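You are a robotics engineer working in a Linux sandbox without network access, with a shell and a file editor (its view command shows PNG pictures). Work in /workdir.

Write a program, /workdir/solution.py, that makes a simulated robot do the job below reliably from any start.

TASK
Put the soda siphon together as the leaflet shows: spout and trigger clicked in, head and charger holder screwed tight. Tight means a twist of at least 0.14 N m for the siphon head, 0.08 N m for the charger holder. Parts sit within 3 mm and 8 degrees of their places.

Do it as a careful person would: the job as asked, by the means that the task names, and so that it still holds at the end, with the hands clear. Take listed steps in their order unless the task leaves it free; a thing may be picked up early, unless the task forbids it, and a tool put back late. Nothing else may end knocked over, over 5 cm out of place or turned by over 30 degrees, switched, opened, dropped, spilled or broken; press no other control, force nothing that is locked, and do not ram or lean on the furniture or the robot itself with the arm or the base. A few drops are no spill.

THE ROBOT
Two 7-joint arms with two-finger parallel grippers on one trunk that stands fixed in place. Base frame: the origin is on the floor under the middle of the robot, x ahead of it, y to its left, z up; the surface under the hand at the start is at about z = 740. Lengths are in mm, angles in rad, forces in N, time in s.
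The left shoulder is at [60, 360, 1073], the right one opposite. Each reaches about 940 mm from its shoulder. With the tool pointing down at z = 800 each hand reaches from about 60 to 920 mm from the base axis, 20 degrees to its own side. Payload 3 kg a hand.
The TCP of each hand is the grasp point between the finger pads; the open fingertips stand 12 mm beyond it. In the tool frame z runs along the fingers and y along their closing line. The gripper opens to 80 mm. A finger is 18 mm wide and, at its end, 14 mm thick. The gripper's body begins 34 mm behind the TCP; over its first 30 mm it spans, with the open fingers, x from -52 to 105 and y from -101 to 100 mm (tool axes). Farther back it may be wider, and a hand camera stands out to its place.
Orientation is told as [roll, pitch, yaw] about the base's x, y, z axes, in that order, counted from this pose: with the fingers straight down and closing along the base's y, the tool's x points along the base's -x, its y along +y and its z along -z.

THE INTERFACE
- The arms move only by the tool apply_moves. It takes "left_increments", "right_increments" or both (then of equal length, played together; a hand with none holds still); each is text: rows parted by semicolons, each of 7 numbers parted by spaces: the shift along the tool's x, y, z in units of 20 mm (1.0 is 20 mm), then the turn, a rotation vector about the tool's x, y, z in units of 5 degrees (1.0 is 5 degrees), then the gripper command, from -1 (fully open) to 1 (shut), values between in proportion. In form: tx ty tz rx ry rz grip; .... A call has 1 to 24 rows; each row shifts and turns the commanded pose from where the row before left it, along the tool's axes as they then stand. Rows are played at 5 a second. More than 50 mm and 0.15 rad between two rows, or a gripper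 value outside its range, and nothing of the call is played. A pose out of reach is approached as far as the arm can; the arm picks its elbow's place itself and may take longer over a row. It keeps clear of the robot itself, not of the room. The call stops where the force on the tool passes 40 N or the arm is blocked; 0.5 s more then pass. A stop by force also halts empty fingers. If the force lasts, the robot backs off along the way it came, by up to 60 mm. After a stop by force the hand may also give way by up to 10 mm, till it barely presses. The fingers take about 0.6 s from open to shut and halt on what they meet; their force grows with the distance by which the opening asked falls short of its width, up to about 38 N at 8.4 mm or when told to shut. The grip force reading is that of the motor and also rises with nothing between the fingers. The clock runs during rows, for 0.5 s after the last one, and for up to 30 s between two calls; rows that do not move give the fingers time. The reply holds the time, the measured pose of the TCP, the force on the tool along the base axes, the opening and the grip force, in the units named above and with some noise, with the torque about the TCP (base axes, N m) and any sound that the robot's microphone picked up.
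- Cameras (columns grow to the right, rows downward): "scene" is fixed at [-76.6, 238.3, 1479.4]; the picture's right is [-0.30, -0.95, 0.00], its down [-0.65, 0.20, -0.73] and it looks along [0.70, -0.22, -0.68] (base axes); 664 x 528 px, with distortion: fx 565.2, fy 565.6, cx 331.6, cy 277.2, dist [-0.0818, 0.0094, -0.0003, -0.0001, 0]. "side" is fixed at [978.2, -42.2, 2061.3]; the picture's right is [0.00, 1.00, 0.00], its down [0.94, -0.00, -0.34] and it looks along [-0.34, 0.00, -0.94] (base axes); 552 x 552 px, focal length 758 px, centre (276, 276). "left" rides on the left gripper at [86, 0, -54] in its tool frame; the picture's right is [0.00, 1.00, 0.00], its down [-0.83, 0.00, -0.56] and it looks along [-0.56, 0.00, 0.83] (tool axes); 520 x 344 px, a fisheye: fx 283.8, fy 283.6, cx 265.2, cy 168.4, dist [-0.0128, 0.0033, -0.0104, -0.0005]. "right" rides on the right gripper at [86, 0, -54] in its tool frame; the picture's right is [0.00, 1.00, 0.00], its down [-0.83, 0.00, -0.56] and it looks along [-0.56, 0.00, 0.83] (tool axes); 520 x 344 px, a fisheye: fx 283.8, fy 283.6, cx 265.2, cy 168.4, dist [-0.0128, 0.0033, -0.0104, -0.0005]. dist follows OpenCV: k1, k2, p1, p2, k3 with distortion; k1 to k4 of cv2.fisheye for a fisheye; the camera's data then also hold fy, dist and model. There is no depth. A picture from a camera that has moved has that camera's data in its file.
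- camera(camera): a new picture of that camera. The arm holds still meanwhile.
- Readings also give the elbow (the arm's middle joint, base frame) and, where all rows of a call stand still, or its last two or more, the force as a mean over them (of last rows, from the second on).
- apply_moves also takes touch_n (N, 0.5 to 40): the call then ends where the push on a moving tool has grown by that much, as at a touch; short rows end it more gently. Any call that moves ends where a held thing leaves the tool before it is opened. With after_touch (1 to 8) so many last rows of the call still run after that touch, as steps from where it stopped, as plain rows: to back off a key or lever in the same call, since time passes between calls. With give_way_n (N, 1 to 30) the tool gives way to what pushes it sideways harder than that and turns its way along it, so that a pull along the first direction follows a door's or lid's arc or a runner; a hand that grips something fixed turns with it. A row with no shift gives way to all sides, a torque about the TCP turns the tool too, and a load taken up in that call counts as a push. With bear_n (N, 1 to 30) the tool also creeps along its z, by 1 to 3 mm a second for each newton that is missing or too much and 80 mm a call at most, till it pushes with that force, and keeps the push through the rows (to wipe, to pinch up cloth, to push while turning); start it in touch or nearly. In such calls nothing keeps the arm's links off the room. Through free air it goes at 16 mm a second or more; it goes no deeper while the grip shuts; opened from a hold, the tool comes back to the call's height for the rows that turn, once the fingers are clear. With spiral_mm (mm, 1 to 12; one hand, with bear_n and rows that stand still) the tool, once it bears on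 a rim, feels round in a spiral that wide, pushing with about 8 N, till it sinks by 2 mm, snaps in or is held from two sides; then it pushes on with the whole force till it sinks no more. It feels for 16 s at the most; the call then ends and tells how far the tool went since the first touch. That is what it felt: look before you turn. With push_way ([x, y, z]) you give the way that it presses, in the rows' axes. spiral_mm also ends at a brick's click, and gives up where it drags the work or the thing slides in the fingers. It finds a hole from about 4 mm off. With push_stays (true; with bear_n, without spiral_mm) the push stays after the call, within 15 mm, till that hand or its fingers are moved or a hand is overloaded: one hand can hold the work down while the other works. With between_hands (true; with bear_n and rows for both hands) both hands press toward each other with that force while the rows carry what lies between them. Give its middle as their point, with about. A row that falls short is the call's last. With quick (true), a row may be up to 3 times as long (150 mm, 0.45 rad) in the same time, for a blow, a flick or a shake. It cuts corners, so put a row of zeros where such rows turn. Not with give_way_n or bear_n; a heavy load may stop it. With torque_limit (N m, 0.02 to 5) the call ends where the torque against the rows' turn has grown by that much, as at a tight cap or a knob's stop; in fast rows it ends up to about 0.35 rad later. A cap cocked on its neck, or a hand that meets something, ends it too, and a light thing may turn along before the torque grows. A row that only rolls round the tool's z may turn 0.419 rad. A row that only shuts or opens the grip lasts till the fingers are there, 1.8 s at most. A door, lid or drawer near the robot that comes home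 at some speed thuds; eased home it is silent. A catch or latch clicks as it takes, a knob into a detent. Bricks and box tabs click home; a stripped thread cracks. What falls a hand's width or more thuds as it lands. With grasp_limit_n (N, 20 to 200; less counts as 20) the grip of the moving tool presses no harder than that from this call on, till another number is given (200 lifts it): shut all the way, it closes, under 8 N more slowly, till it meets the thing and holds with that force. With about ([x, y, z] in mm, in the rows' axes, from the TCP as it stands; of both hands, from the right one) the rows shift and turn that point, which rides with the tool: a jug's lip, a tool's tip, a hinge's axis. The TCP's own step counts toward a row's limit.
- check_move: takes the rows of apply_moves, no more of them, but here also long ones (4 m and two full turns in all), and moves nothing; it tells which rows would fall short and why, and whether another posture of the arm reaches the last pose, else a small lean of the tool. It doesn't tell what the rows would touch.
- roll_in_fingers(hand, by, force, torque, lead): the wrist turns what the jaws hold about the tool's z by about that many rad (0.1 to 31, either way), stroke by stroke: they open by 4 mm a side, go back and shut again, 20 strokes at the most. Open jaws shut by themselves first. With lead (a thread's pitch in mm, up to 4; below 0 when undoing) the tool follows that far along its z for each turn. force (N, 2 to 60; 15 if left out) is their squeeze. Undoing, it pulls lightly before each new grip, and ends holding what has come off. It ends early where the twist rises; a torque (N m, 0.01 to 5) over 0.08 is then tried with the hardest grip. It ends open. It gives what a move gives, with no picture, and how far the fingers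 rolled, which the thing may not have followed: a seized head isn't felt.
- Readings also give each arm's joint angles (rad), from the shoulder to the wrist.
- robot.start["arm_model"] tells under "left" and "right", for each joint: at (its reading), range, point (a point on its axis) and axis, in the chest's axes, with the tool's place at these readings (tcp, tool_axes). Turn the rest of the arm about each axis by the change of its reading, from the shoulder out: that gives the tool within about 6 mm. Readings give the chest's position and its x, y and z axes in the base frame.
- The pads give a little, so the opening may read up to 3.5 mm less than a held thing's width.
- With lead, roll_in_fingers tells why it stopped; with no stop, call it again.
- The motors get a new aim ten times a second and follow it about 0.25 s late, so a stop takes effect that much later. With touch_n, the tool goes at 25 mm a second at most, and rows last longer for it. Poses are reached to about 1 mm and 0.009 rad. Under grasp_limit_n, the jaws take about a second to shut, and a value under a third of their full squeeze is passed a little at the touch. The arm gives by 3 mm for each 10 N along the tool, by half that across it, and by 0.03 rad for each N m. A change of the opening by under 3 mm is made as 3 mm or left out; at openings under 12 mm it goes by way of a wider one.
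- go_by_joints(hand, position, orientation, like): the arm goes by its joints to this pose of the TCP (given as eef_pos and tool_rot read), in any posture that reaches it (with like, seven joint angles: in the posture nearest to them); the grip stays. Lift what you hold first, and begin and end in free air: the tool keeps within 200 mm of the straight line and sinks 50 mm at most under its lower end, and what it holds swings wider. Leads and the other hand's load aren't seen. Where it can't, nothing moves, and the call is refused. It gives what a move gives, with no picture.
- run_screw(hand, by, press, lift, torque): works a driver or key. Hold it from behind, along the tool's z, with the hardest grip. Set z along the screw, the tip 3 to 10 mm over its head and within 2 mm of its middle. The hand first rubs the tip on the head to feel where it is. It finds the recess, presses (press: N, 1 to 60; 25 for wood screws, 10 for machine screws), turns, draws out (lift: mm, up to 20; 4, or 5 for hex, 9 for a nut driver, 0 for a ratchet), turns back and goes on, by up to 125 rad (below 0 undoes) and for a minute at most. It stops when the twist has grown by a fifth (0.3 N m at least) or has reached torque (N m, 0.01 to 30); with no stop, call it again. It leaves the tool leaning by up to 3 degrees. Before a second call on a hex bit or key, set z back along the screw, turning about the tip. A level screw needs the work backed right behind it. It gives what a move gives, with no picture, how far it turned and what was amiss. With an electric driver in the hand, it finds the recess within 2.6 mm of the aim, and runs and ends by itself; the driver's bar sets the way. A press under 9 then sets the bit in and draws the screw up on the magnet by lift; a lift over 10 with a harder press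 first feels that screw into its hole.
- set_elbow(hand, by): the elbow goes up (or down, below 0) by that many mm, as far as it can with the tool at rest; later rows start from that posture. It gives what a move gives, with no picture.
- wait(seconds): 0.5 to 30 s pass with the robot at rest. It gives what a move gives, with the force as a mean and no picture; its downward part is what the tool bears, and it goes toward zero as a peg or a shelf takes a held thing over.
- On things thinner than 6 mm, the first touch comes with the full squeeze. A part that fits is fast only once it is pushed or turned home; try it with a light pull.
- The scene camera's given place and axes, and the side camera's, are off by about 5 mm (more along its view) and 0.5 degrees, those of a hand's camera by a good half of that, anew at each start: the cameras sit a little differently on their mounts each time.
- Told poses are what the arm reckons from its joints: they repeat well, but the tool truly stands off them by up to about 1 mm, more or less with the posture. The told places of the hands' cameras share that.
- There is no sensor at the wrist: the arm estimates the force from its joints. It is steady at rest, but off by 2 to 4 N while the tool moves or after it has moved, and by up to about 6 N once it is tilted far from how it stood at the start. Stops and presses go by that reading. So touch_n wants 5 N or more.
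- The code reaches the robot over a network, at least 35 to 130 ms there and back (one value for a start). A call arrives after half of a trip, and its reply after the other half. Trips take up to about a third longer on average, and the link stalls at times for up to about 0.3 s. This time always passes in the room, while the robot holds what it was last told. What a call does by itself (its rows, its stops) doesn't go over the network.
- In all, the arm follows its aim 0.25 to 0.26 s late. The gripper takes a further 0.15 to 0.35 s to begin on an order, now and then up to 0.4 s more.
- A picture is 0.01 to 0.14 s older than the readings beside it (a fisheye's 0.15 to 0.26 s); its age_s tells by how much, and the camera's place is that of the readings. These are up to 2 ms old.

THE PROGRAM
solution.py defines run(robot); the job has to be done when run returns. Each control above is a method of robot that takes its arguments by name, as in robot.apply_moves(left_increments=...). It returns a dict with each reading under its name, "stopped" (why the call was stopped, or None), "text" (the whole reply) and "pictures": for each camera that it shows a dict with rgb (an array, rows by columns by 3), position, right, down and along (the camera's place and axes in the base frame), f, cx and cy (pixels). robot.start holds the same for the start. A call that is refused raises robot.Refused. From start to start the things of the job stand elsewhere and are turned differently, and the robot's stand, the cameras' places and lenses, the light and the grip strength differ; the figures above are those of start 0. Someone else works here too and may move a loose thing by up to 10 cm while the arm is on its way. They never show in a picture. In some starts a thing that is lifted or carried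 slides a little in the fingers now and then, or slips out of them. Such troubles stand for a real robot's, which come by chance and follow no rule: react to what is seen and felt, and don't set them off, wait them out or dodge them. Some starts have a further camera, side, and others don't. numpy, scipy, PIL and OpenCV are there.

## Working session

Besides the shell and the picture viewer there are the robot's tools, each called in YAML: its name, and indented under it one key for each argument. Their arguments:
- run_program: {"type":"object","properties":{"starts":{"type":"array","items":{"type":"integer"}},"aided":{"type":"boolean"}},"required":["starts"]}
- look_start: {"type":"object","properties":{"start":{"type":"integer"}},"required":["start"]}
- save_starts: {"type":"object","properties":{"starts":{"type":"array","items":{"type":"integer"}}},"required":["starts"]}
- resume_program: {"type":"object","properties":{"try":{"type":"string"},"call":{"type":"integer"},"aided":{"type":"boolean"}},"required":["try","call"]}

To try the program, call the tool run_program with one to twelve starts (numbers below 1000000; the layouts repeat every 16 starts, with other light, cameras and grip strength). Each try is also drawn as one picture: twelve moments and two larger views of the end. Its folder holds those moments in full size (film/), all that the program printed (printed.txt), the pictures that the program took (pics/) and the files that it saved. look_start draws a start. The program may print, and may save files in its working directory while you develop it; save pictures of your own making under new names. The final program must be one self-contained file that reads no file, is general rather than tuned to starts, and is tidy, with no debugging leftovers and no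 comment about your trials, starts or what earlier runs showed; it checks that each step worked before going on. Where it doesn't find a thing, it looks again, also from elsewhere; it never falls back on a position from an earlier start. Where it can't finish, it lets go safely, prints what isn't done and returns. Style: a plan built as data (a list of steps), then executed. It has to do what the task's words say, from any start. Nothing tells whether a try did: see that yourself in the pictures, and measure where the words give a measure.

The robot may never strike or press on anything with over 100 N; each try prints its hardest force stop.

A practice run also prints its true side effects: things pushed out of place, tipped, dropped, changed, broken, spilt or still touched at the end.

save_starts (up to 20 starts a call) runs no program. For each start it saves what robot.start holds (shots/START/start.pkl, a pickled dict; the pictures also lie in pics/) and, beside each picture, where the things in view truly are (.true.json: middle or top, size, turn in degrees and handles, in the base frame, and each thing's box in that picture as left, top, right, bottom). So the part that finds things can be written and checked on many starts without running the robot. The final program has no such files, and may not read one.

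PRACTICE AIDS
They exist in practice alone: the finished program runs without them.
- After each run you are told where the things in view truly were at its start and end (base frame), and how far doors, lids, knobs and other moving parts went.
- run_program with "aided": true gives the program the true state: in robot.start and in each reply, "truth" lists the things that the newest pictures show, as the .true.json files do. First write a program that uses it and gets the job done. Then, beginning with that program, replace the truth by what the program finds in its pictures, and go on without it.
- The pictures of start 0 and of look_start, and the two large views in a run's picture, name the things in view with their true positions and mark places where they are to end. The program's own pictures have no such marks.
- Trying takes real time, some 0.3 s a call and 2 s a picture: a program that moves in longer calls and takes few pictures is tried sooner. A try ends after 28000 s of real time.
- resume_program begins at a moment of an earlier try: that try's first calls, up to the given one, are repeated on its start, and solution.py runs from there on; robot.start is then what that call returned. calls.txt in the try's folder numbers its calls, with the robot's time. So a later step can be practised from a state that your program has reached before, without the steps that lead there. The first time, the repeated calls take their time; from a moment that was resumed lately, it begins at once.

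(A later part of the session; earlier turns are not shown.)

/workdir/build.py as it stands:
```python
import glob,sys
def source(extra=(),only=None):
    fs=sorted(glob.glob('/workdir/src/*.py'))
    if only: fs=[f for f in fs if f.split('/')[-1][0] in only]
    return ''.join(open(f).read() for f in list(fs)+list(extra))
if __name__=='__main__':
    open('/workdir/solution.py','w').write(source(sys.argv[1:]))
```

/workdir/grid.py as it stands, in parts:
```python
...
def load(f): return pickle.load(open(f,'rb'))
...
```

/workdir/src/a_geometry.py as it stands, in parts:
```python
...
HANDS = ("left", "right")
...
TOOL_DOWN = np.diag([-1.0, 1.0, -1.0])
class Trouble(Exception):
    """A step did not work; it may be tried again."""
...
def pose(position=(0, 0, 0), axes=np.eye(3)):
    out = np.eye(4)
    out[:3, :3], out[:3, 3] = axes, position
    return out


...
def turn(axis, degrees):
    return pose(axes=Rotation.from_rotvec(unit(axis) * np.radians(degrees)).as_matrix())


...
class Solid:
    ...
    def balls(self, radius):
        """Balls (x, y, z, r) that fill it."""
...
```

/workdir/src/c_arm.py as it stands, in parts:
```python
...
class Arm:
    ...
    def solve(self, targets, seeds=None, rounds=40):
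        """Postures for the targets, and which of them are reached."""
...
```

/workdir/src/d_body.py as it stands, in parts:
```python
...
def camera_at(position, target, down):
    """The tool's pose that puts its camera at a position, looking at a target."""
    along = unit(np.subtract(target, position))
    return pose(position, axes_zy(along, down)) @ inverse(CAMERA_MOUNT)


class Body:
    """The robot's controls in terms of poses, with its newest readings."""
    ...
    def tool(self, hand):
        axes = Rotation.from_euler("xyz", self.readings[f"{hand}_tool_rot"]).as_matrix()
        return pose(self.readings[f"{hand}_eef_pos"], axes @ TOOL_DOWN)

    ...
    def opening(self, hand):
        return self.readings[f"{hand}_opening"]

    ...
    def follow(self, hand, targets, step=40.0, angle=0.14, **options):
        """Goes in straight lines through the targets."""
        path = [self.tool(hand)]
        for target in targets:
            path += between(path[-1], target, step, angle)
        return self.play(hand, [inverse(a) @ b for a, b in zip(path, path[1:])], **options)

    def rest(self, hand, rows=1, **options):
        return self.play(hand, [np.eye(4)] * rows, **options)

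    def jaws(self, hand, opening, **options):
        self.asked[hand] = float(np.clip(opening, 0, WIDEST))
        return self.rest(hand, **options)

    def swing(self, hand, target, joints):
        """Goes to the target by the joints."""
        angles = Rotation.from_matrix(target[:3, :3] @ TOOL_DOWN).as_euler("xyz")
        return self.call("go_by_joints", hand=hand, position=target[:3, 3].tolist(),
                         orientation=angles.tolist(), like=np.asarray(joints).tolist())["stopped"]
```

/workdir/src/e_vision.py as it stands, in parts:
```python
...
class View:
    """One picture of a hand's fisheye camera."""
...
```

```bash
cd /workdir && cat t3.py && cat shapes0.py && cat dims.py | head -60 && python3 -c "
import json
print(json.dumps(json.load(open('shots/0/pics/000_scene.true.json')),indent=0)[:5000])"
```

```text
import pickle
def run(robot):
    b=Body(robot); data=[]; seen={}
    def note(tr):
        for t in tr or []: seen[(t['name'],t['yaw'] if t['name']=='leaflet' else 0)]=t
    note(robot.start['truth'])
    def go(h,T,J=None):
        if J is None:
            J,ok=b.arms[h].solve([T]); J=J[0]
            if not ok[0]: return False
        try: st=b.swing(h,T,J)
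        except Trouble as e: print(e); return False
        if st: print('stopped',st)
        return True
    def pic(h,tag):
        b.call('wait',seconds=0.5)
        r=robot.camera(camera=h); note(r.get('truth')); data.append(dict(hand=h,tag=tag,pic=r['pictures'][h],tool=b.tool(h),joints=b.joints(h),opening=b.opening(h),truth=list(seen.values())))
    park={'left':pose([300,520,1250],TOOL_DOWN),'right':pose([300,-520,1250],TOOL_DOWN)}
    T={t['name']:t for t in robot.start['truth']}
    c=np.mean([T[n]['centre'] for n in T if n not in('leaflet',) and 'alfa' not in n],axis=0)
    for h in HANDS:
        go(OTHER[h],park[OTHER[h]])
        base=np.array([min(c[0],560),c[1]*0.5+(60 if h=='left' else -60),1080])
        for d,yaw,tilt in ((0,0,0),(0,-60,-25),(0,-120,-30),(80,180,-30),(0,60,-25),(0,120,-30),(-100,0,-45),(0,-90,5),(0,90,5),(150,180,-34),(-150,180,-34)):
            P=pose(base+[d,0,0])@turn(Z,yaw)@turn(Y,-tilt)@pose(axes=TOOL_DOWN)
            if go(h,P): pic(h,'cal')
    sol=[s for n,s in truth_solids(seen.values())]+[box((-2000,-2000,600),(2000,2000,740))]
    HB=np.vstack([HAND_BALLS,finger_balls(80)])
    cur=None
    for t in sorted(seen.values(),key=lambda t:t['centre'][1]):
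        n=NAMES.get(t['name'])
        if not n: continue
        tgt=np.array(t['centre'],float)+[0,0,{'bottle':60,'tube':70}.get(n,0)]
        h='left' if tgt[1]>-20 else 'right'
        if h!=cur: go(OTHER[h],park[OTHER[h]]); cur=h
        A=b.arms[h]; C=[]
        for dist in ((125,150,180) if n!='block' else (200,240)):
            for el in (88,70,55,40):
                for az in range(0,360,30):
                    al=heading(az)*np.cos(np.radians(el))-Z*np.sin(np.radians(el))
                    C.append((dist,al,camera_at(tgt-al*dist,tgt,heading(az)+Z*0.01)))
        J,ok=A.solve([c[2] for c in C]); good=[]
        for k in np.flatnonzero(ok&(A.margin(J)>0.1)):
            P=np.array([shift(z=u)@C[k][2] for u in (0,40,80,120,160,200)])
            B=np.vstack([carry_balls(P,HB).reshape(-1,4),A.balls(J[k])[0]])
            if min((s.distance(B[:,:3])-B[:,3]).min() for s in sol)>14 and A.solve([shift(z=max(0,1070-P[0][2,3]))@P[0]],J[k])[1][0]: good.append(k)
        chosen=[]
        for i in range(5):
            if not good: break
            k=max(good,key=lambda k:min([angle_between(C[k][1],C[j][1]) for j in chosen]+[45])-C[k][0]*0.2+(-C[k][1][2]*30 if not chosen else 0)); good.remove(k); chosen.append(k)
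            up=shift(z=max(0,1070-C[k][2][2,3]))@C[k][2]
            if go(h,up,A.solve([up],J[k])[0][0]):
                st=b.follow(h,[C[k][2]])
                if st: print(st)
                pic(h,n); b.follow(h,[up])
    pickle.dump(data,open('data.pkl','wb'))
def bottle_shape(p):
    return Shape(3).turned([(0,0),(p['r'],0),(p['r'],p['z1']),(p['r2'],p['z2']),(p['r3'],p['z3']),(p['rn'],p['z4']),(p['rn'],180),(p['rc'],180),(p['rc'],180-p['dc'])])
def sleeve_shape(p):
    return Shape(1.5).turned([(0,0),(p['r'],0),(p['r'],63-p['t']),(p['R'],63-p['t']),(p['R'],63),(p['h'],63),(p['h'],50)])
def seal_shape(p):
    return Shape(1.5).turned([(0,0),(p['R'],0),(p['R'],p['t']),(p['h'],p['t']),(p['h'],0)])
def tube_shape(p):
    return Shape(2).turned([(0,0),(p['r'],0),(p['r'],182-p['t']),(p['R'],182-p['t']),(p['R'],182),(p['h'],182),(p['h'],170)])
def charger_shape(p):
    R=p['R']
    return Shape(1.5).turned([(0,0),(p['r'],0),(p['r'],p['z1']),(R,p['z2'])]+[(R*np.cos(a),65-p['c']+p['c']*np.sin(a)) for a in np.radians([0,18,36,54,72])]+[(0,65)])
def holder_shape(p):
    return Shape(2).turned([(p['h'],10),(p['h'],0),(p['R'],0),(p['R'],p['z1']),(p['r'],p['L']),(0,p['L'])])
def head_shape(p):
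    s=Shape(1.5).turned([(0,0),(p['R0'],0),(p['R'],p['z0']),(p['R'],p['z1']),(p['r2'],p['z2']),(p['rb'],p['z2']+.01),(p['rb'],p['H']),(p['rh'],p['H']),(p['rh']-1.7,p['H']-2)])
    s.block((-p['ws'],24.5,p['zb']),(p['ws'],p['ls'],p['zt'])).slot(np.array([0,p['cs'],p['zt']]),(p['sx'],p['sy']))
    s.block((-p['wt'],-p['lt'],p['zb']),(p['wt'],-24.5,p['zt'])).slot(np.array([0,-p['ct'],p['zt']]),(p['tx'],p['ty']))
    return s
def spout_shape(p):
    s=Shape(1.2).block((-p['w'],-p['d'],0),(p['w'],p['d'],p['h'])).block((-p['tx'],-p['ty'],-p['tl']),(p['tx'],p['ty'],0))
    a=shift(0,p['d'],p['z0'])@turn(X,-90+p['a1']); s.turned([(p['r'],0),(p['r'],p['l1'])],a)
    b=a@shift(z=p['l1'])@turn(X,-p['a2']); s.turned([(p['r'],0),(p['r'],p['l2']),(0,p['l2'])],b)
    return s
def trigger_shape(p):
    s=Shape(1.2).block((-p['w'],-p['d'],0),(p['w'],p['d'],p['h'])).block((-p['tx'],-p['ty'],-p['tl']),(p['tx'],p['ty'],0))
    s.block((-p['lw'],0,-p['lt']),(p['lw'],p['l'],p['lt']),shift(0,p['d'],p['z0'])@turn(X,p['a']))
    return s
def block_shape(p):
    s=Shape(4).block((-80,-70,0),(80,70,8)).block((-80,p['y0'],8),(80,70,40))
    for x,r in ((p['x1'],p['r1']),(p['x2'],p['r2']),(p['x3'],p['r3'])): s.ring(r,40,shift(x,p['yh']))
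    for x,w,d in ((p['xa'],p['wa'],p['da']),(p['xb'],p['wb'],p['db'])): s.block((x-w,p['ys']-d,8),(x+w,p['ys']+d,p['zs']))
    return s
PAR={'bottle':dict(r=45,z1=125,r2=40,z2=143,r3=30,z3=155,rn=19,z4=162,rc=15.5,dc=12),
'sleeve':dict(r=9,t=3,R=15,h=6),'seal':dict(R=15,t=9,h=5.7),'tube':dict(r=4,t=12,R=9,h=2.5),
'charger':dict(r=4,z1=11,z2=20,R=9,c=9),'holder':dict(h=11.5,R=15,z1=70,r=10.5,L=75),
'head':dict(R0=24,z0=34,R=25,z1=37,r2=12,z2=42,rb=11,H=56,rh=6.2,ws=7.8,ls=42.5,zb=20,zt=36,cs=34.5,sx=8.6,sy=8.6,wt=6.3,lt=44.5,ct=34.5,tx=5.6,ty=11.6),
'spout':dict(w=7,d=7,h=14,tx=4,ty=4,tl=11,z0=8,a1=0,r=4,l1=24,a2=45,l2=22),
'trigger':dict(w=8,d=7,h=16,tx=2.5,ty=5.5,tl=11,lw=7,lt=2,l=41,z0=12,a=18),
'block':dict(y0=22,x1=55,r1=5,x2=-3,r2=10,x3=-55,r3=10,yh=45,xa=-42,wa=11,da=11,xb=33,wb=10,db=13,ys=-42,zs=20)}
def SH(n,p=None): return globals()[n+'_shape'](p or PAR[n])
NAMES={'siphon bottle':'bottle','white filler sleeve':'sleeve','orange seal':'seal','dip tube':'tube','soda charger':'charger','siphon head':'head','steel spout':'spout','red trigger':'trigger','charger holder':'holder','drying block':'block'}
def truth_solids(things):
    out=[]
    for t in things:
        c=np.array(t['centre']); s=np.array(t['size'])/2; F=pose(c)@turn(Z,t['yaw']); n=NAMES.get(t['name'],t['name'])
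        if n=='leaflet':
            a=np.degrees(np.arctan2(265,150))
            out+= [(n,box((-210,0,-3),(210,305,3),F@shift(0,-96,-133)@turn(X,a))),(n,box((-210,55,-133),(210,97,133),F))]
        elif t['tilt']>30: out.append((n,cylinder(s.max()+3,-7,15 if n=='holder' else 9,pose(c))))
        elif n=='block': out+=[(n,box((-80,-70,-20),(80,70,0),F)),(n,box((-80,20,-20),(80,70,20),F))]
        elif n=='head': out.append((n,box(-s,s,F)))
        else: out.append((n,cylinder(s[0],-s[2],s[2],F)))
    return out
from dev import *
exec(open('/workdir/shapes0.py').read())
import os
if os.path.exists('/workdir/par.pkl'): PAR.update(pickle.load(open('/workdir/par.pkl','rb')))
def loadrun(f):
    V=mkviews(pickle.load(open(f,'rb')))
    c=f[:-4]+'_cal.pkl'
    if not os.path.exists(c): pickle.dump(calibrate([v for v in V if v.tag in('cal','survey')]),open(c,'wb'))
    m,o,P=pickle.load(open(c,'rb')); apply_cal(V,m,o); return V
def first_pose(n,t,vs):
    S=SH(n); c=np.array(t['centre'],float); z0=t['foot_top_z'][0]
    if n in('spout','trigger','holder'):
        cands=[pose(c)@turn(Z,a)@turn(Y,f)@pose(-S.middle) for a in range(0,360,15) for f in ((90,-90) if n!='holder' else (90,))]
        def sc(P):
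            r=0
            for v in vs[:2]:
                _,px,nn,w=v.outline(S,P); o,m=nearest_edges(v,px,nn,4); r+=np.sum(w*m*np.exp(-0.5*(o/4)**2))/w.sum()
            return r
        cands=sorted(cands,key=sc)[::-1][:8]; sp=(5,5,3,4,4,10)
    elif n in('head','block'): cands=[pose([c[0],c[1],z0])@turn(Z,t['yaw']+a) for a in (0,180)]; sp=(3,3,2,0,0,3)
    else: cands=[pose([c[0],c[1],z0])]; sp=(3,3,2,0,0,0) if n!='tube' else (3,3,2,2,2,0)
    F=[fit(S,fit(S,P,vs,sp,8).place,vs,sp,3) for P in cands]
    return max(F,key=lambda f:f.score),sp
R={}
for s in (4,11):
    V=loadrun(f'/workdir/runs/007_start{s}/data.pkl')
    for t in V[-1].truth:
        n=NAMES.get(t['name'])
        vs=[v for v in V if v.tag==n]
        if n and vs: R[s,n]=(t,vs)
if __name__=='__main__':
    ims={}; PO={}
    for (s,n),(t,vs) in R.items():
        f,sp=first_pose(n,t,vs); S=SH(n); PO[s,n]=(f.place,sp)
        print(s,n,len(vs),round(f.score,2),f.place[:3,3]-[t['centre'][0],t['centre'][1],t['foot_top_z'][0]],f.place[:3,2],round(bearing(f.place[:3,0]),1),t['yaw'])
        half={'bottle':150,'block':150,'tube':110,'head':100,'holder':100,'seal':50}.get(n,80)
        if s==int(sys.argv[2]): ims[n]=[draw(v,S,f.place,half,200/half,text=n,centre=carry(f.place,(0,0,150)) if n in('bottle','tube') else None) for v in vs]
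    pickle.dump(PO,open('po.pkl','wb'))
    sheet([im for n in sys.argv[3:] for im in (ims[n]+[ims[n][0]*0]*5)[:5]],sys.argv[1],5)
{
"time_s": 0.0,
"things": [
{
"name": "siphon bottle",
"centre": [
427.0,
-111.0,
830.0
],
"size": [
90.0,
90.0,
180.0
],
"yaw": -120.0,
"tilt": 0,
"foot_top_z": [
740.0,
920.0
],
"box": [
424,
270,
492,
378
]
},
{
"name": "white filler sleeve",
"centre": [
829.0,
1.0,
771.0
],
"size": [
30.0,
30.0,
63.0
],
"yaw": -67.0,
"tilt": 0,
"foot_top_z": [
740.0,
803.0
],
"box": [
311,
199,
325,
230
]
},
{
"name": "orange seal",
"centre": [
298.0,
92.0,
744.0
],
"size": [
30.0,
30.0,
9.0
],
"yaw": 74.0,
"tilt": 0,
"foot_top_z": [
740.0,
749.0
],
"box": [
351,
445,
372,
468
]
},
{
"name": "dip tube",
"centre": [
635.0,
-50.0,
839.0
],
"size": [
18.0,
18.0,
182.0
],
"yaw": -180.0,
"tilt": 0,
"foot_top_z": [
748.0,
930.0
],
"box": [
372,
198,
383,
269
]
},
{
"name": "soda charger",
"centre": [
804.0,
-128.0,
772.0
],
"size": [
18.0,
18.0,
65.0
],
"yaw": -177.0,
"tilt": 0,
"foot_top_z": [
740.0,
805.0
],
"box": [
380,
197,
386,
225
]
},
{
"name": "siphon head",
"centre": [
300.0,
-86.0,
768.0
],
"size": [
50.0,
87.0,
56.0
],
"yaw": 92.0,
"tilt": 0,
"foot_top_z": [
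740.0,
796.0
],
"box": [
455,
384,
497,
442
]
},
{
"name": "steel spout",
"centre": [
537.0,
-16.0,
746.0
],
"size": [
14.0,
52.0,
30.0
],
"yaw": -73.0,
"tilt": 90,
"foot_top_z": [
737.0,
755.0
],
"box": [
359,
314,
387,
334
]
},
{
"name": "red trigger",
"centre": [
495.0,
44.0,
747.0
],
"size": [
16.0,
54.0,
39.0
],
"yaw": 82.0,
"tilt": 85,
"foot_top_z": [
737.0,
757.0
],
"box": [
339,
332,
361,
362
]
},
{
"name": "charger holder",
"centre": [
397.0,
15.0,
755.0
],
"size": [
30.0,
30.0,
75.0
],
"yaw": 147.0,
"tilt": 90,
"foot_top_z": [
740.0,
770.0
],
"box": [
373,
361,
401,
409
]
},
{
"name": "leaflet",
"centre": [
612.0,
-330.0,
873.0
],
"size": [
420.0,
193.0,
265.0
],
"yaw": -179.0,
"tilt": 0,
"foot_top_z": [
740.0,
1005.0
],
"box": [
422,
87,
654,
351
]
},
{
"name": "leaflet",
"centre": [
500.0,
-541.0,
873.0
],
"size": [
420.0,
193.0,
265.0
],
"yaw": 0.0,
"tilt": 0,
"foot_top_z": [
740.0,
1005.0
],
"box": [
587,
131,
689,
371
]
},
{
"name": "drying block",
"centre": [
690.0,
-5.0,
760.0
],
"size": [
160.0,
140.0,
40.0
],
"yaw": -180.0,
"tilt": 0,
"foot_top_z": [
740.0,
780.0
],
"box": [
297,
223,
392,
305
]
}
]
}
```

View /workdir/start0/pics/000_scene.png

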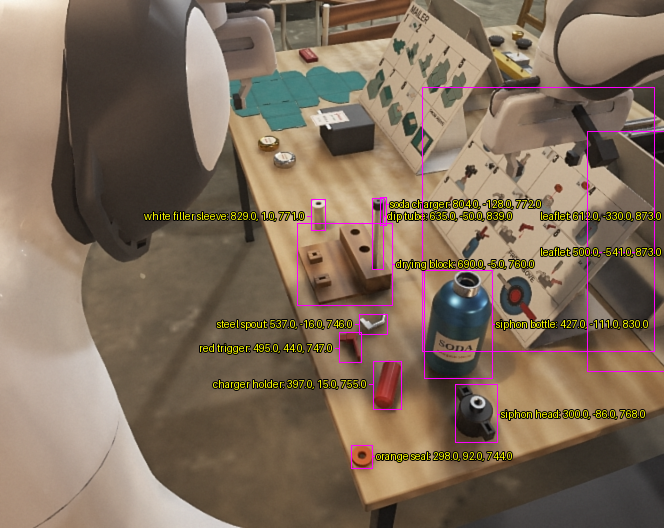

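```bash
cd /workdir && ls v runs runs/007_start4 | head -100; cat runs/007_start4/calls.txt | head -20
```

```text
runs:
002_start0
003_start0
004_start0
005_start13
006_start0
006_start12
006_start2
006_start3
007_start11
007_start4

runs/007_start4:
calls.txt
data.pkl
data_cal.pkl
film
film.png
pics
printed.txt
solution.py

v:
d1.png
d2.png
fing.png
fing2.png
leaf.png
parts.png
scenes1.png
sides.png
1 2.1 s go_by_joints
2 4.3 s go_by_joints
3 5.4 s wait
4 5.4 s camera
5 7.6 s go_by_joints
6 8.6 s wait
7 8.7 s camera
8 11.2 s go_by_joints
9 12.2 s wait
10 12.3 s camera
11 14.6 s go_by_joints
12 15.6 s wait
13 15.7 s camera
14 21.1 s go_by_joints
15 22.2 s wait
16 22.2 s camera
17 24.1 s go_by_joints
18 25.1 s wait
19 25.1 s camera
20 28.0 s go_by_joints
```

View /workdir/v/leaf.png

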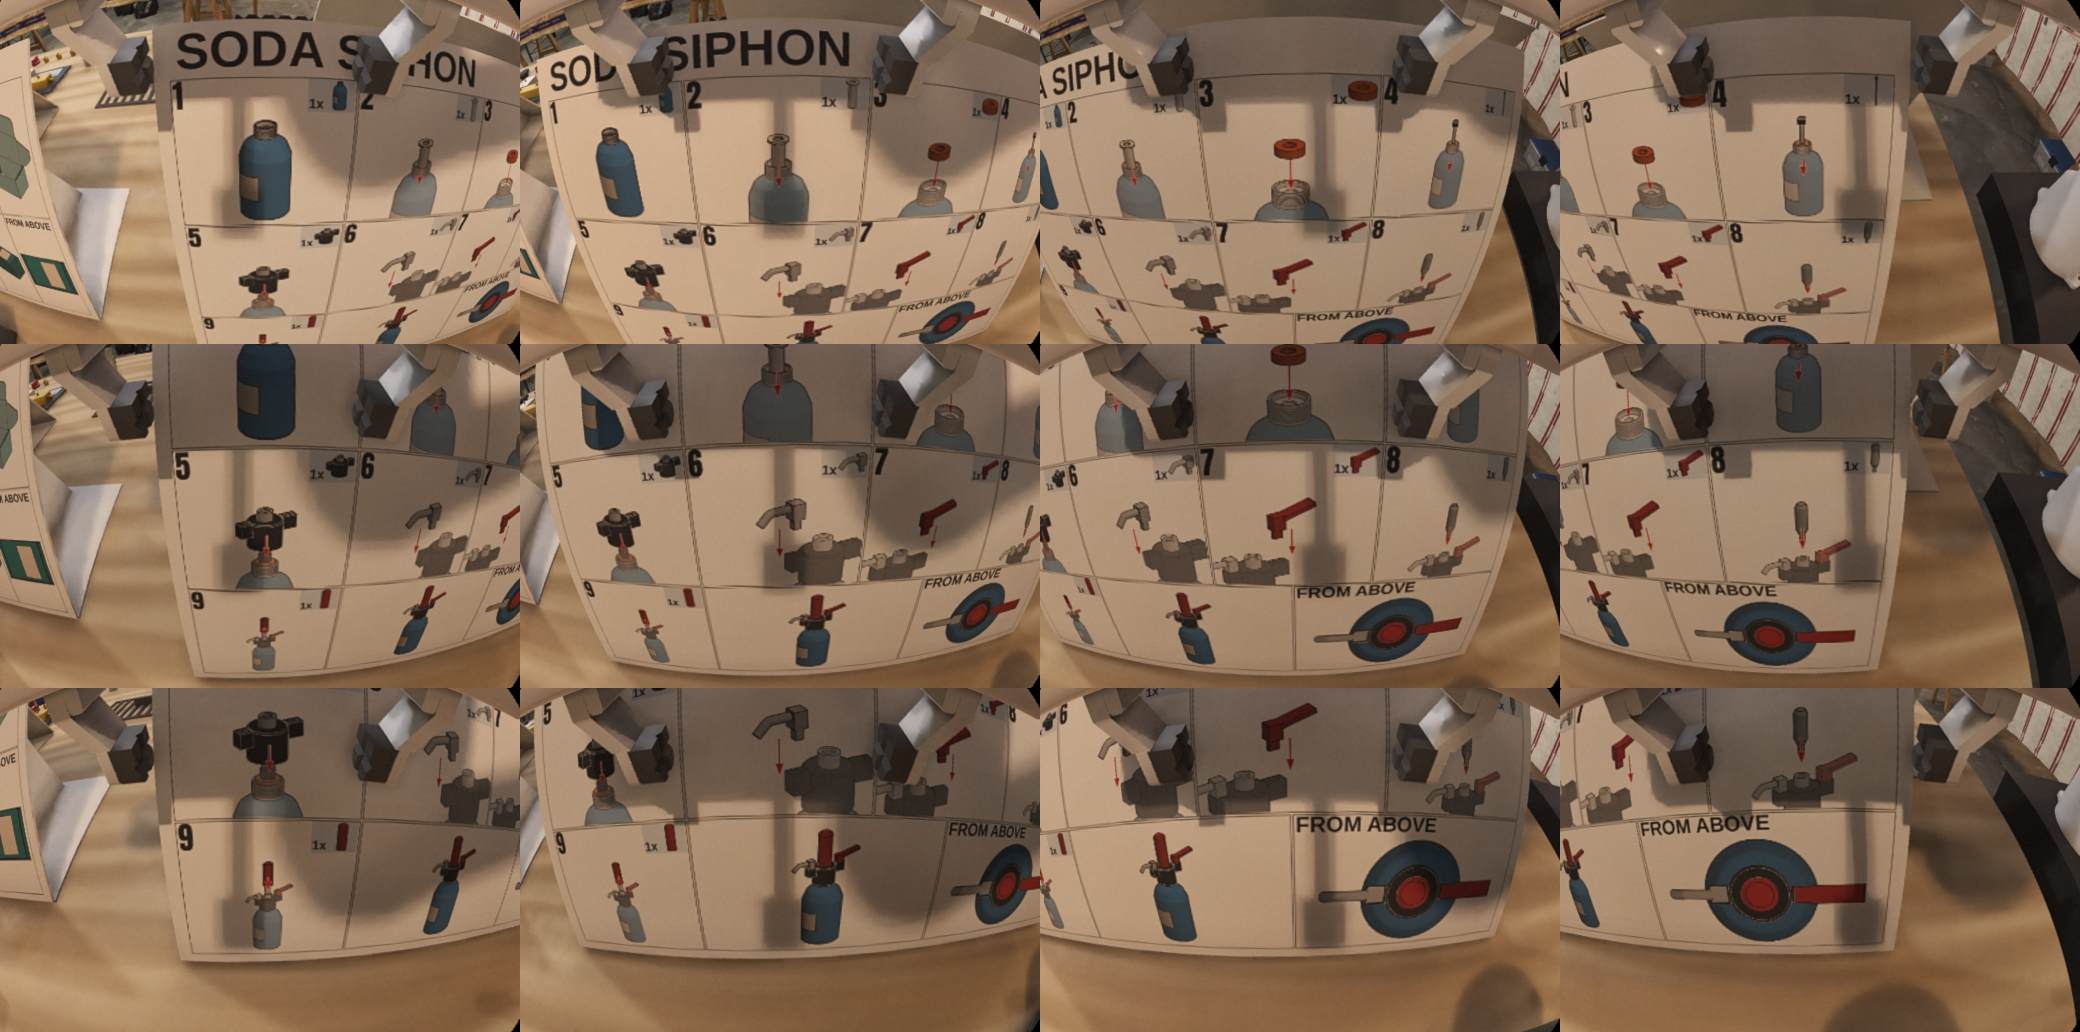

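View /workdir/v/d2.png

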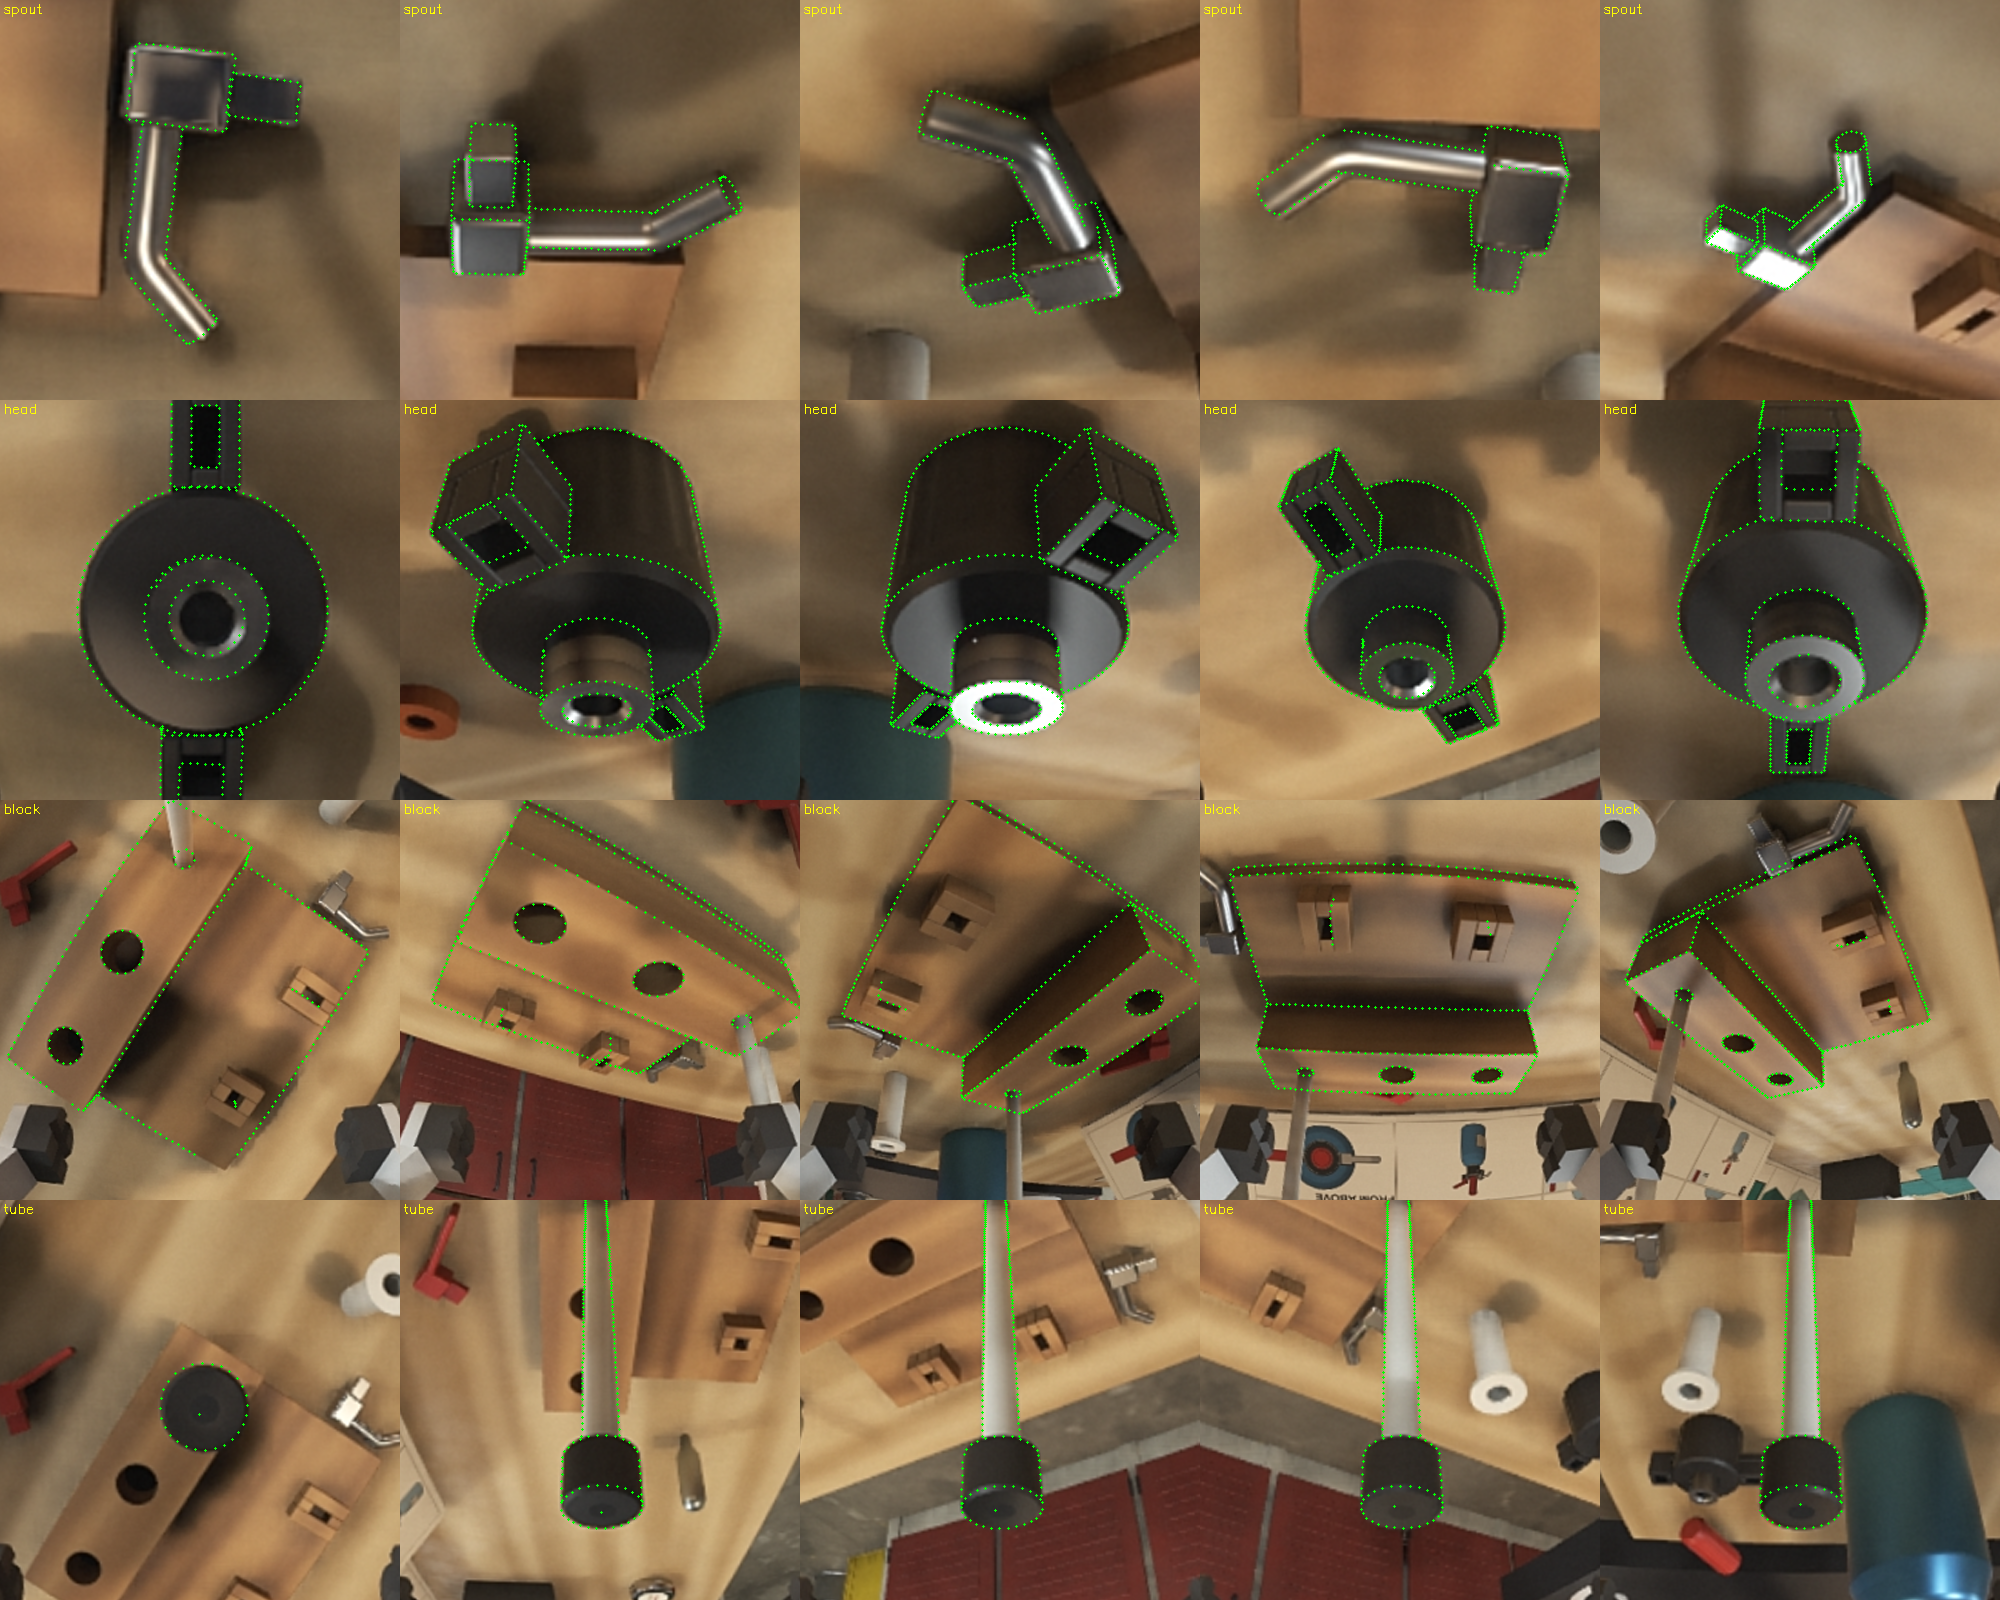

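```bash
cd /workdir && python3 -c "
from dev import *
PO=pickle.load(open('po.pkl','rb'))
for (s,n),(P,sp) in PO.items():
    print(s,n,P[:3,3],'x',P[:3,0],'y',P[:3,1],'z',P[:3,2])
for s in (4,11):
    m,o,P=pickle.load(open(f'runs/007_start{s}/data_cal.pkl','rb')); print(o)
    for t in json.load(open(f'shots/{s}/pics/000_scene.true.json'))['things']:
        if t['name']=='leaflet': print(t)
"; tail -30 runs/007_start4/printed.txt; ls shots/4/pics
```

```text
4 bottle [413.02 -41.41 739.87] x [1. 0. 0.] y [0. 1. 0.] z [0. 0. 1.]
4 sleeve [516.35  91.77 740.64] x [1. 0. 0.] y [0. 1. 0.] z [0. 0. 1.]
4 seal [298.9   49.02 740.54] x [1. 0. 0.] y [0. 1. 0.] z [0. 0. 1.]
4 tube [609.5   35.15 747.82] x [1. 0. 0.] y [ 0.  1. -0.] z [-0.  0.  1.]
4 charger [814.81 105.99 740.7 ] x [1. 0. 0.] y [0. 1. 0.] z [0. 0. 1.]
4 head [406.1  100.55 740.5 ] x [ 1.   -0.01  0.  ] y [0.01 1.   0.  ] z [0. 0. 1.]
4 spout [566.58 116.23 748.43] x [-0.02 -0.07 -1.  ] y [ 0.12  0.99 -0.07] z [ 0.99 -0.12 -0.01]
4 trigger [672.04 -48.96 747.74] x [0.05 0.07 1.  ] y [-0.74  0.67 -0.01] z [-0.67 -0.74  0.09]
4 holder [217.8  106.14 755.47] x [-0. -0. -1.] y [-0.37  0.93 -0.  ] z [ 0.93  0.37 -0.  ]
4 block [665.98  78.44 740.21] x [-1.    0.04  0.  ] y [-0.04 -1.    0.  ] z [0. 0. 1.]
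11 bottle [449.57 -24.12 740.12] x [1. 0. 0.] y [0. 1. 0.] z [0. 0. 1.]
11 sleeve [809.28 -20.81 741.09] x [1. 0. 0.] y [0. 1. 0.] z [0. 0. 1.]
11 seal [318.33 -11.68 739.99] x [1. 0. 0.] y [0. 1. 0.] z [0. 0. 1.]
11 tube [635.43  -0.63 747.78] x [1. 0. 0.] y [ 0.  1. -0.] z [-0.  0.  1.]
11 charger [611.02 -86.38 741.43] x [1. 0. 0.] y [0. 1. 0.] z [0. 0. 1.]
11 head [413.58  98.17 740.02] x [-0.34  0.94  0.  ] y [-0.94 -0.34  0.  ] z [0. 0. 1.]
11 spout [810.25  51.07 748.22] x [-0.08 -0.05 -1.  ] y [ 0.96  0.26 -0.09] z [ 0.27 -0.96  0.03]
11 trigger [721.74 -72.66 747.75] x [-0.07  0.01  1.  ] y [-0.31 -0.95 -0.01] z [ 0.95 -0.31  0.07]
11 holder [483.83  98.78 754.86] x [ 0.  0. -1.] y [-0.13  0.99 -0.  ] z [0.99 0.13 0.  ]
11 block [690.09  44.74 740.1 ] x [-1.  0.  0.] y [-0. -1.  0.] z [0. 0. 1.]
{'left': array([0.02, 0.32, 0.01]), 'right': array([-0.02, -0.32, -0.01])}
{'name': 'leaflet', 'centre': [716.0, -207.0, 873.0], 'size': [420.0, 193.0, 265.0], 'yaw': -177.0, 'tilt': 0, 'foot_top_z': [740.0, 1005.0], 'box': [78, 115, 335, 346]}
{'name': 'leaflet', 'centre': [500.0, -441.0, 873.0], 'size': [420.0, 193.0, 265.0], 'yaw': 0.0, 'tilt': 0, 'foot_top_z': [740.0, 1005.0], 'box': [169, 52, 358, 176]}
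{'left': array([-0.57,  0.53, -0.13]), 'right': array([ 0.57, -0.53,  0.13])}
{'name': 'leaflet', 'centre': [691.0, -250.0, 873.0], 'size': [420.0, 193.0, 265.0], 'yaw': -180.0, 'tilt': 0, 'foot_top_z': [740.0, 1005.0], 'box': [95, 107, 337, 360]}
{'name': 'leaflet', 'centre': [500.0, -491.0, 873.0], 'size': [420.0, 193.0, 265.0], 'yaw': 0.0, 'tilt': 0, 'foot_top_z': [740.0, 1005.0], 'box': [142, 36, 319, 197]}
000_left.json
000_left.png
000_left.true.json
000_right.json
000_right.png
000_right.true.json
000_scene.json
000_scene.png
000_scene.true.json
000_side.json
000_side.png
000_side.true.json
```

```bash
cd /workdir && python3 - <<'E'
from dev import *
PO=pickle.load(open('po.pkl','rb'))
m,o,P=pickle.load(open('runs/007_start4/data_cal.pkl','rb'))
s="PL={"+",".join(f"'{n}':np.array({np.round(P_,5).tolist()})" for (st,n),(P_,sp) in PO.items() if st==4)+"}\n"
s+="MOUNT={"+",".join(f"'{h}':np.array({np.round(m[h],6).tolist()})" for h in m)+"}\n"
s+="OFF={"+",".join(f"'{h}':np.array({np.round(o[h],3).tolist()})" for h in m)+"}\n"
open('s4.py','w').write("\n\n"+s)
E
cat > exp.py <<'E'

import pickle
np.set_printoptions(precision=2,suppress=True,linewidth=200)
class Dev(Body):
    n=0; data=[]
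    def call(self,control,**a):
        r=super().call(control,**a); self.n+=1
        if control!='camera':
            hs=[h for h in HANDS if f'{h}_increments' in a or a.get('hand')==h] or HANDS
            opt={k:v for k,v in a.items() if 'incre' not in k and k not in('like','position','orientation')}
            for h in hs:
                print(self.n,control,opt,h,'p',np.array(r[h+'_eef_pos']),'r',np.degrees(r[h+'_tool_rot']),'F',np.array(r[h+'_ft_force']),'M',r[h+'_moment'],'op',r[h+'_opening'],r[h+'_finger_force'],'q7',r[h+'_joint angles'][6],'STOP' if r['stopped'] else '',r['stopped'] or '')
            known=('clock','chest','left_','right_')
            for line in r['text'].split('\n'):
                if line.strip() and not line.startswith(known): print('     |',line[:300])
        return r
    def go(self,h,T,seed=None):
        J,ok=self.arms[h].solve([T],seed)
        if not ok[0]: print('no IK'); raise Trouble('ik')
        return self.swing(h,T,J[0])
    def pic(self,h,tag=''):
        self.call('wait',seconds=0.5)
        r=self.robot.camera(camera=h); self.n+=1
        v=View(r['pictures'][h],h,self.tool(h),self.opening(h)); v.frame=v.tool@MOUNT[h]
        self.data.append(dict(hand=h,tag=tag,pic=r['pictures'][h],tool=self.tool(h),opening=self.opening(h),truth=r.get('truth')))
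        for t in r.get('truth') or []:
            if t['name']!='leaflet' and t['centre'][2]>815 and 'bottle' not in t['name'] or 'bottle' in t['name']: print('     T',tag,t['name'],t['centre'],t['yaw'],t['tilt'],t['foot_top_z'])
        return v
def down(p,yaw=0): return pose(p)@turn(Z,yaw)@pose(axes=TOOL_DOWN)
def at(T,z): 
    T=T.copy(); T[2,3]=z; return T
PARK={'left':down([300,520,1250]),'right':down([300,-520,1250])}
E
cat > e1.py <<'E'

def run(robot):
    b=Dev(robot); h='left'
    P={n:PL[n][:3,3]-OFF[h] for n in PL}; B=P['bottle']; top=920
    try:
        b.go('right',PARK['right'])
        def pick(n,z,yaw,op,safe=1080,**o):
            T=down([*P[n][:2],z],yaw); b.jaws(h,op); b.go(h,at(T,safe)); b.follow(h,[at(T,z+65)]); b.pic(h,n+' hover'); b.follow(h,[T],step=20); b.follow(h,[T]); b.jaws(h,0,**o); b.rest(h,3)
            b.follow(h,[at(T,z+40)],step=15); b.pic(h,n+' held'); b.follow(h,[at(T,safe)])
        def side(tag): b.pic('right',tag)
        # sleeve: tips 5 below the flange top
        pick('sleeve',803-6+12,90,50,grasp_limit_n=20)
        b.go('right',camera_at(B+[-120,-130,250],B+[0,0,185],-Z*-1))
        T=down([*B[:2],1080],90); b.go(h,T); b.follow(h,[at(T,top+69+5)]); b.follow(h,[at(T,top+69+5)]); side('sleeve over')
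        b.follow(h,[at(T,top+13.5)],step=5,touch_n=6); side('sleeve in'); b.jaws(h,45); b.follow(h,[at(T,top+75)]); b.pic(h,'sleeve done'); b.follow(h,[at(T,1080)])
        b.go('right',PARK['right'])
        pick('seal',740+4+12,0,50,grasp_limit_n=20)
        b.go('right',camera_at(B+[-120,-130,250],B+[0,0,185],-Z*-1))
        T=down([*B[:2],1080],90); b.go(h,T); b.follow(h,[at(T,top+20)]); b.follow(h,[at(T,top+20)]); side('seal over')
        b.follow(h,[at(T,top+12.5)],step=2,touch_n=8); side('seal in'); b.jaws(h,45); b.follow(h,[at(T,top+30)]); side('seal free'); b.jaws(h,0); b.follow(h,[at(T,top+5)],step=2,touch_n=15); b.rest(h,3); b.follow(h,[at(T,top+75)]); b.jaws(h,80); b.pic(h,'seal done'); side('seal done')
        b.follow(h,[at(T,1120)]); b.go('right',PARK['right'])
        pick('tube',930-3,90,40,safe=1150,grasp_limit_n=200)
        b.go('right',camera_at(B+[-120,-130,250],B+[0,0,185],-Z*-1))
        T=down([*B[:2],1150],90); b.follow(h,[T]); b.follow(h,[at(T,top+179+5)]); b.follow(h,[at(T,top+179+5)]); side('tube over'); b.pic(h,'tube over')
        b.follow(h,[at(T,top+165)],step=3,touch_n=6); b.follow(h,[at(T,top+14)],step=20,touch_n=12); side('tube in'); b.jaws(h,40); b.follow(h,[at(T,top+80)]); side('tube done'); b.follow(h,[at(T,1080)])
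        b.go('right',PARK['right'])
    finally:
        pickle.dump(b.data,open('data.pkl','wb'))
E
python3 build.py s4.py exp.py e1.py && python3 -c "
from dev import *
exec(open('s4.py').read()); exec(open('exp.py').read())
import pickle
st=pickle.load(open('shots/4/start.pkl','rb'))
class R: start=st
b=Body(R); B=PL['bottle'][:3,3]
for s in (1,-1):
  T=camera_at(B+[-120,-130,250],B+[0,0,185],s*Z); print(T, b.arms['right'].solve([T]), b.arms['right'].balls(b.arms['right'].solve([T])[0])[0][:,2].min())
"
```

```text
[[ -0.55  -0.73   0.4  362.05]
 [ -0.6    0.68   0.43 -96.62]
 [ -0.58   0.    -0.81 996.01]
 [  0.     0.     0.     1.  ]] (array([[ 0.85, -0.45,  0.02,  3.  ,  0.68, -0.03, -0.64]]), array([ True])) 1073.1998150368288
[[  -0.16    0.73    0.66  342.94]
 [  -0.18   -0.68    0.71 -117.33]
 [   0.97   -0.      0.24  919.3 ]
 [   0.      0.      0.      1.  ]] (array([[ 0.15,  0.34,  0.24,  3.01,  2.64,  2.01, -0.2 ]]), array([False])) 849.0946110653738
```

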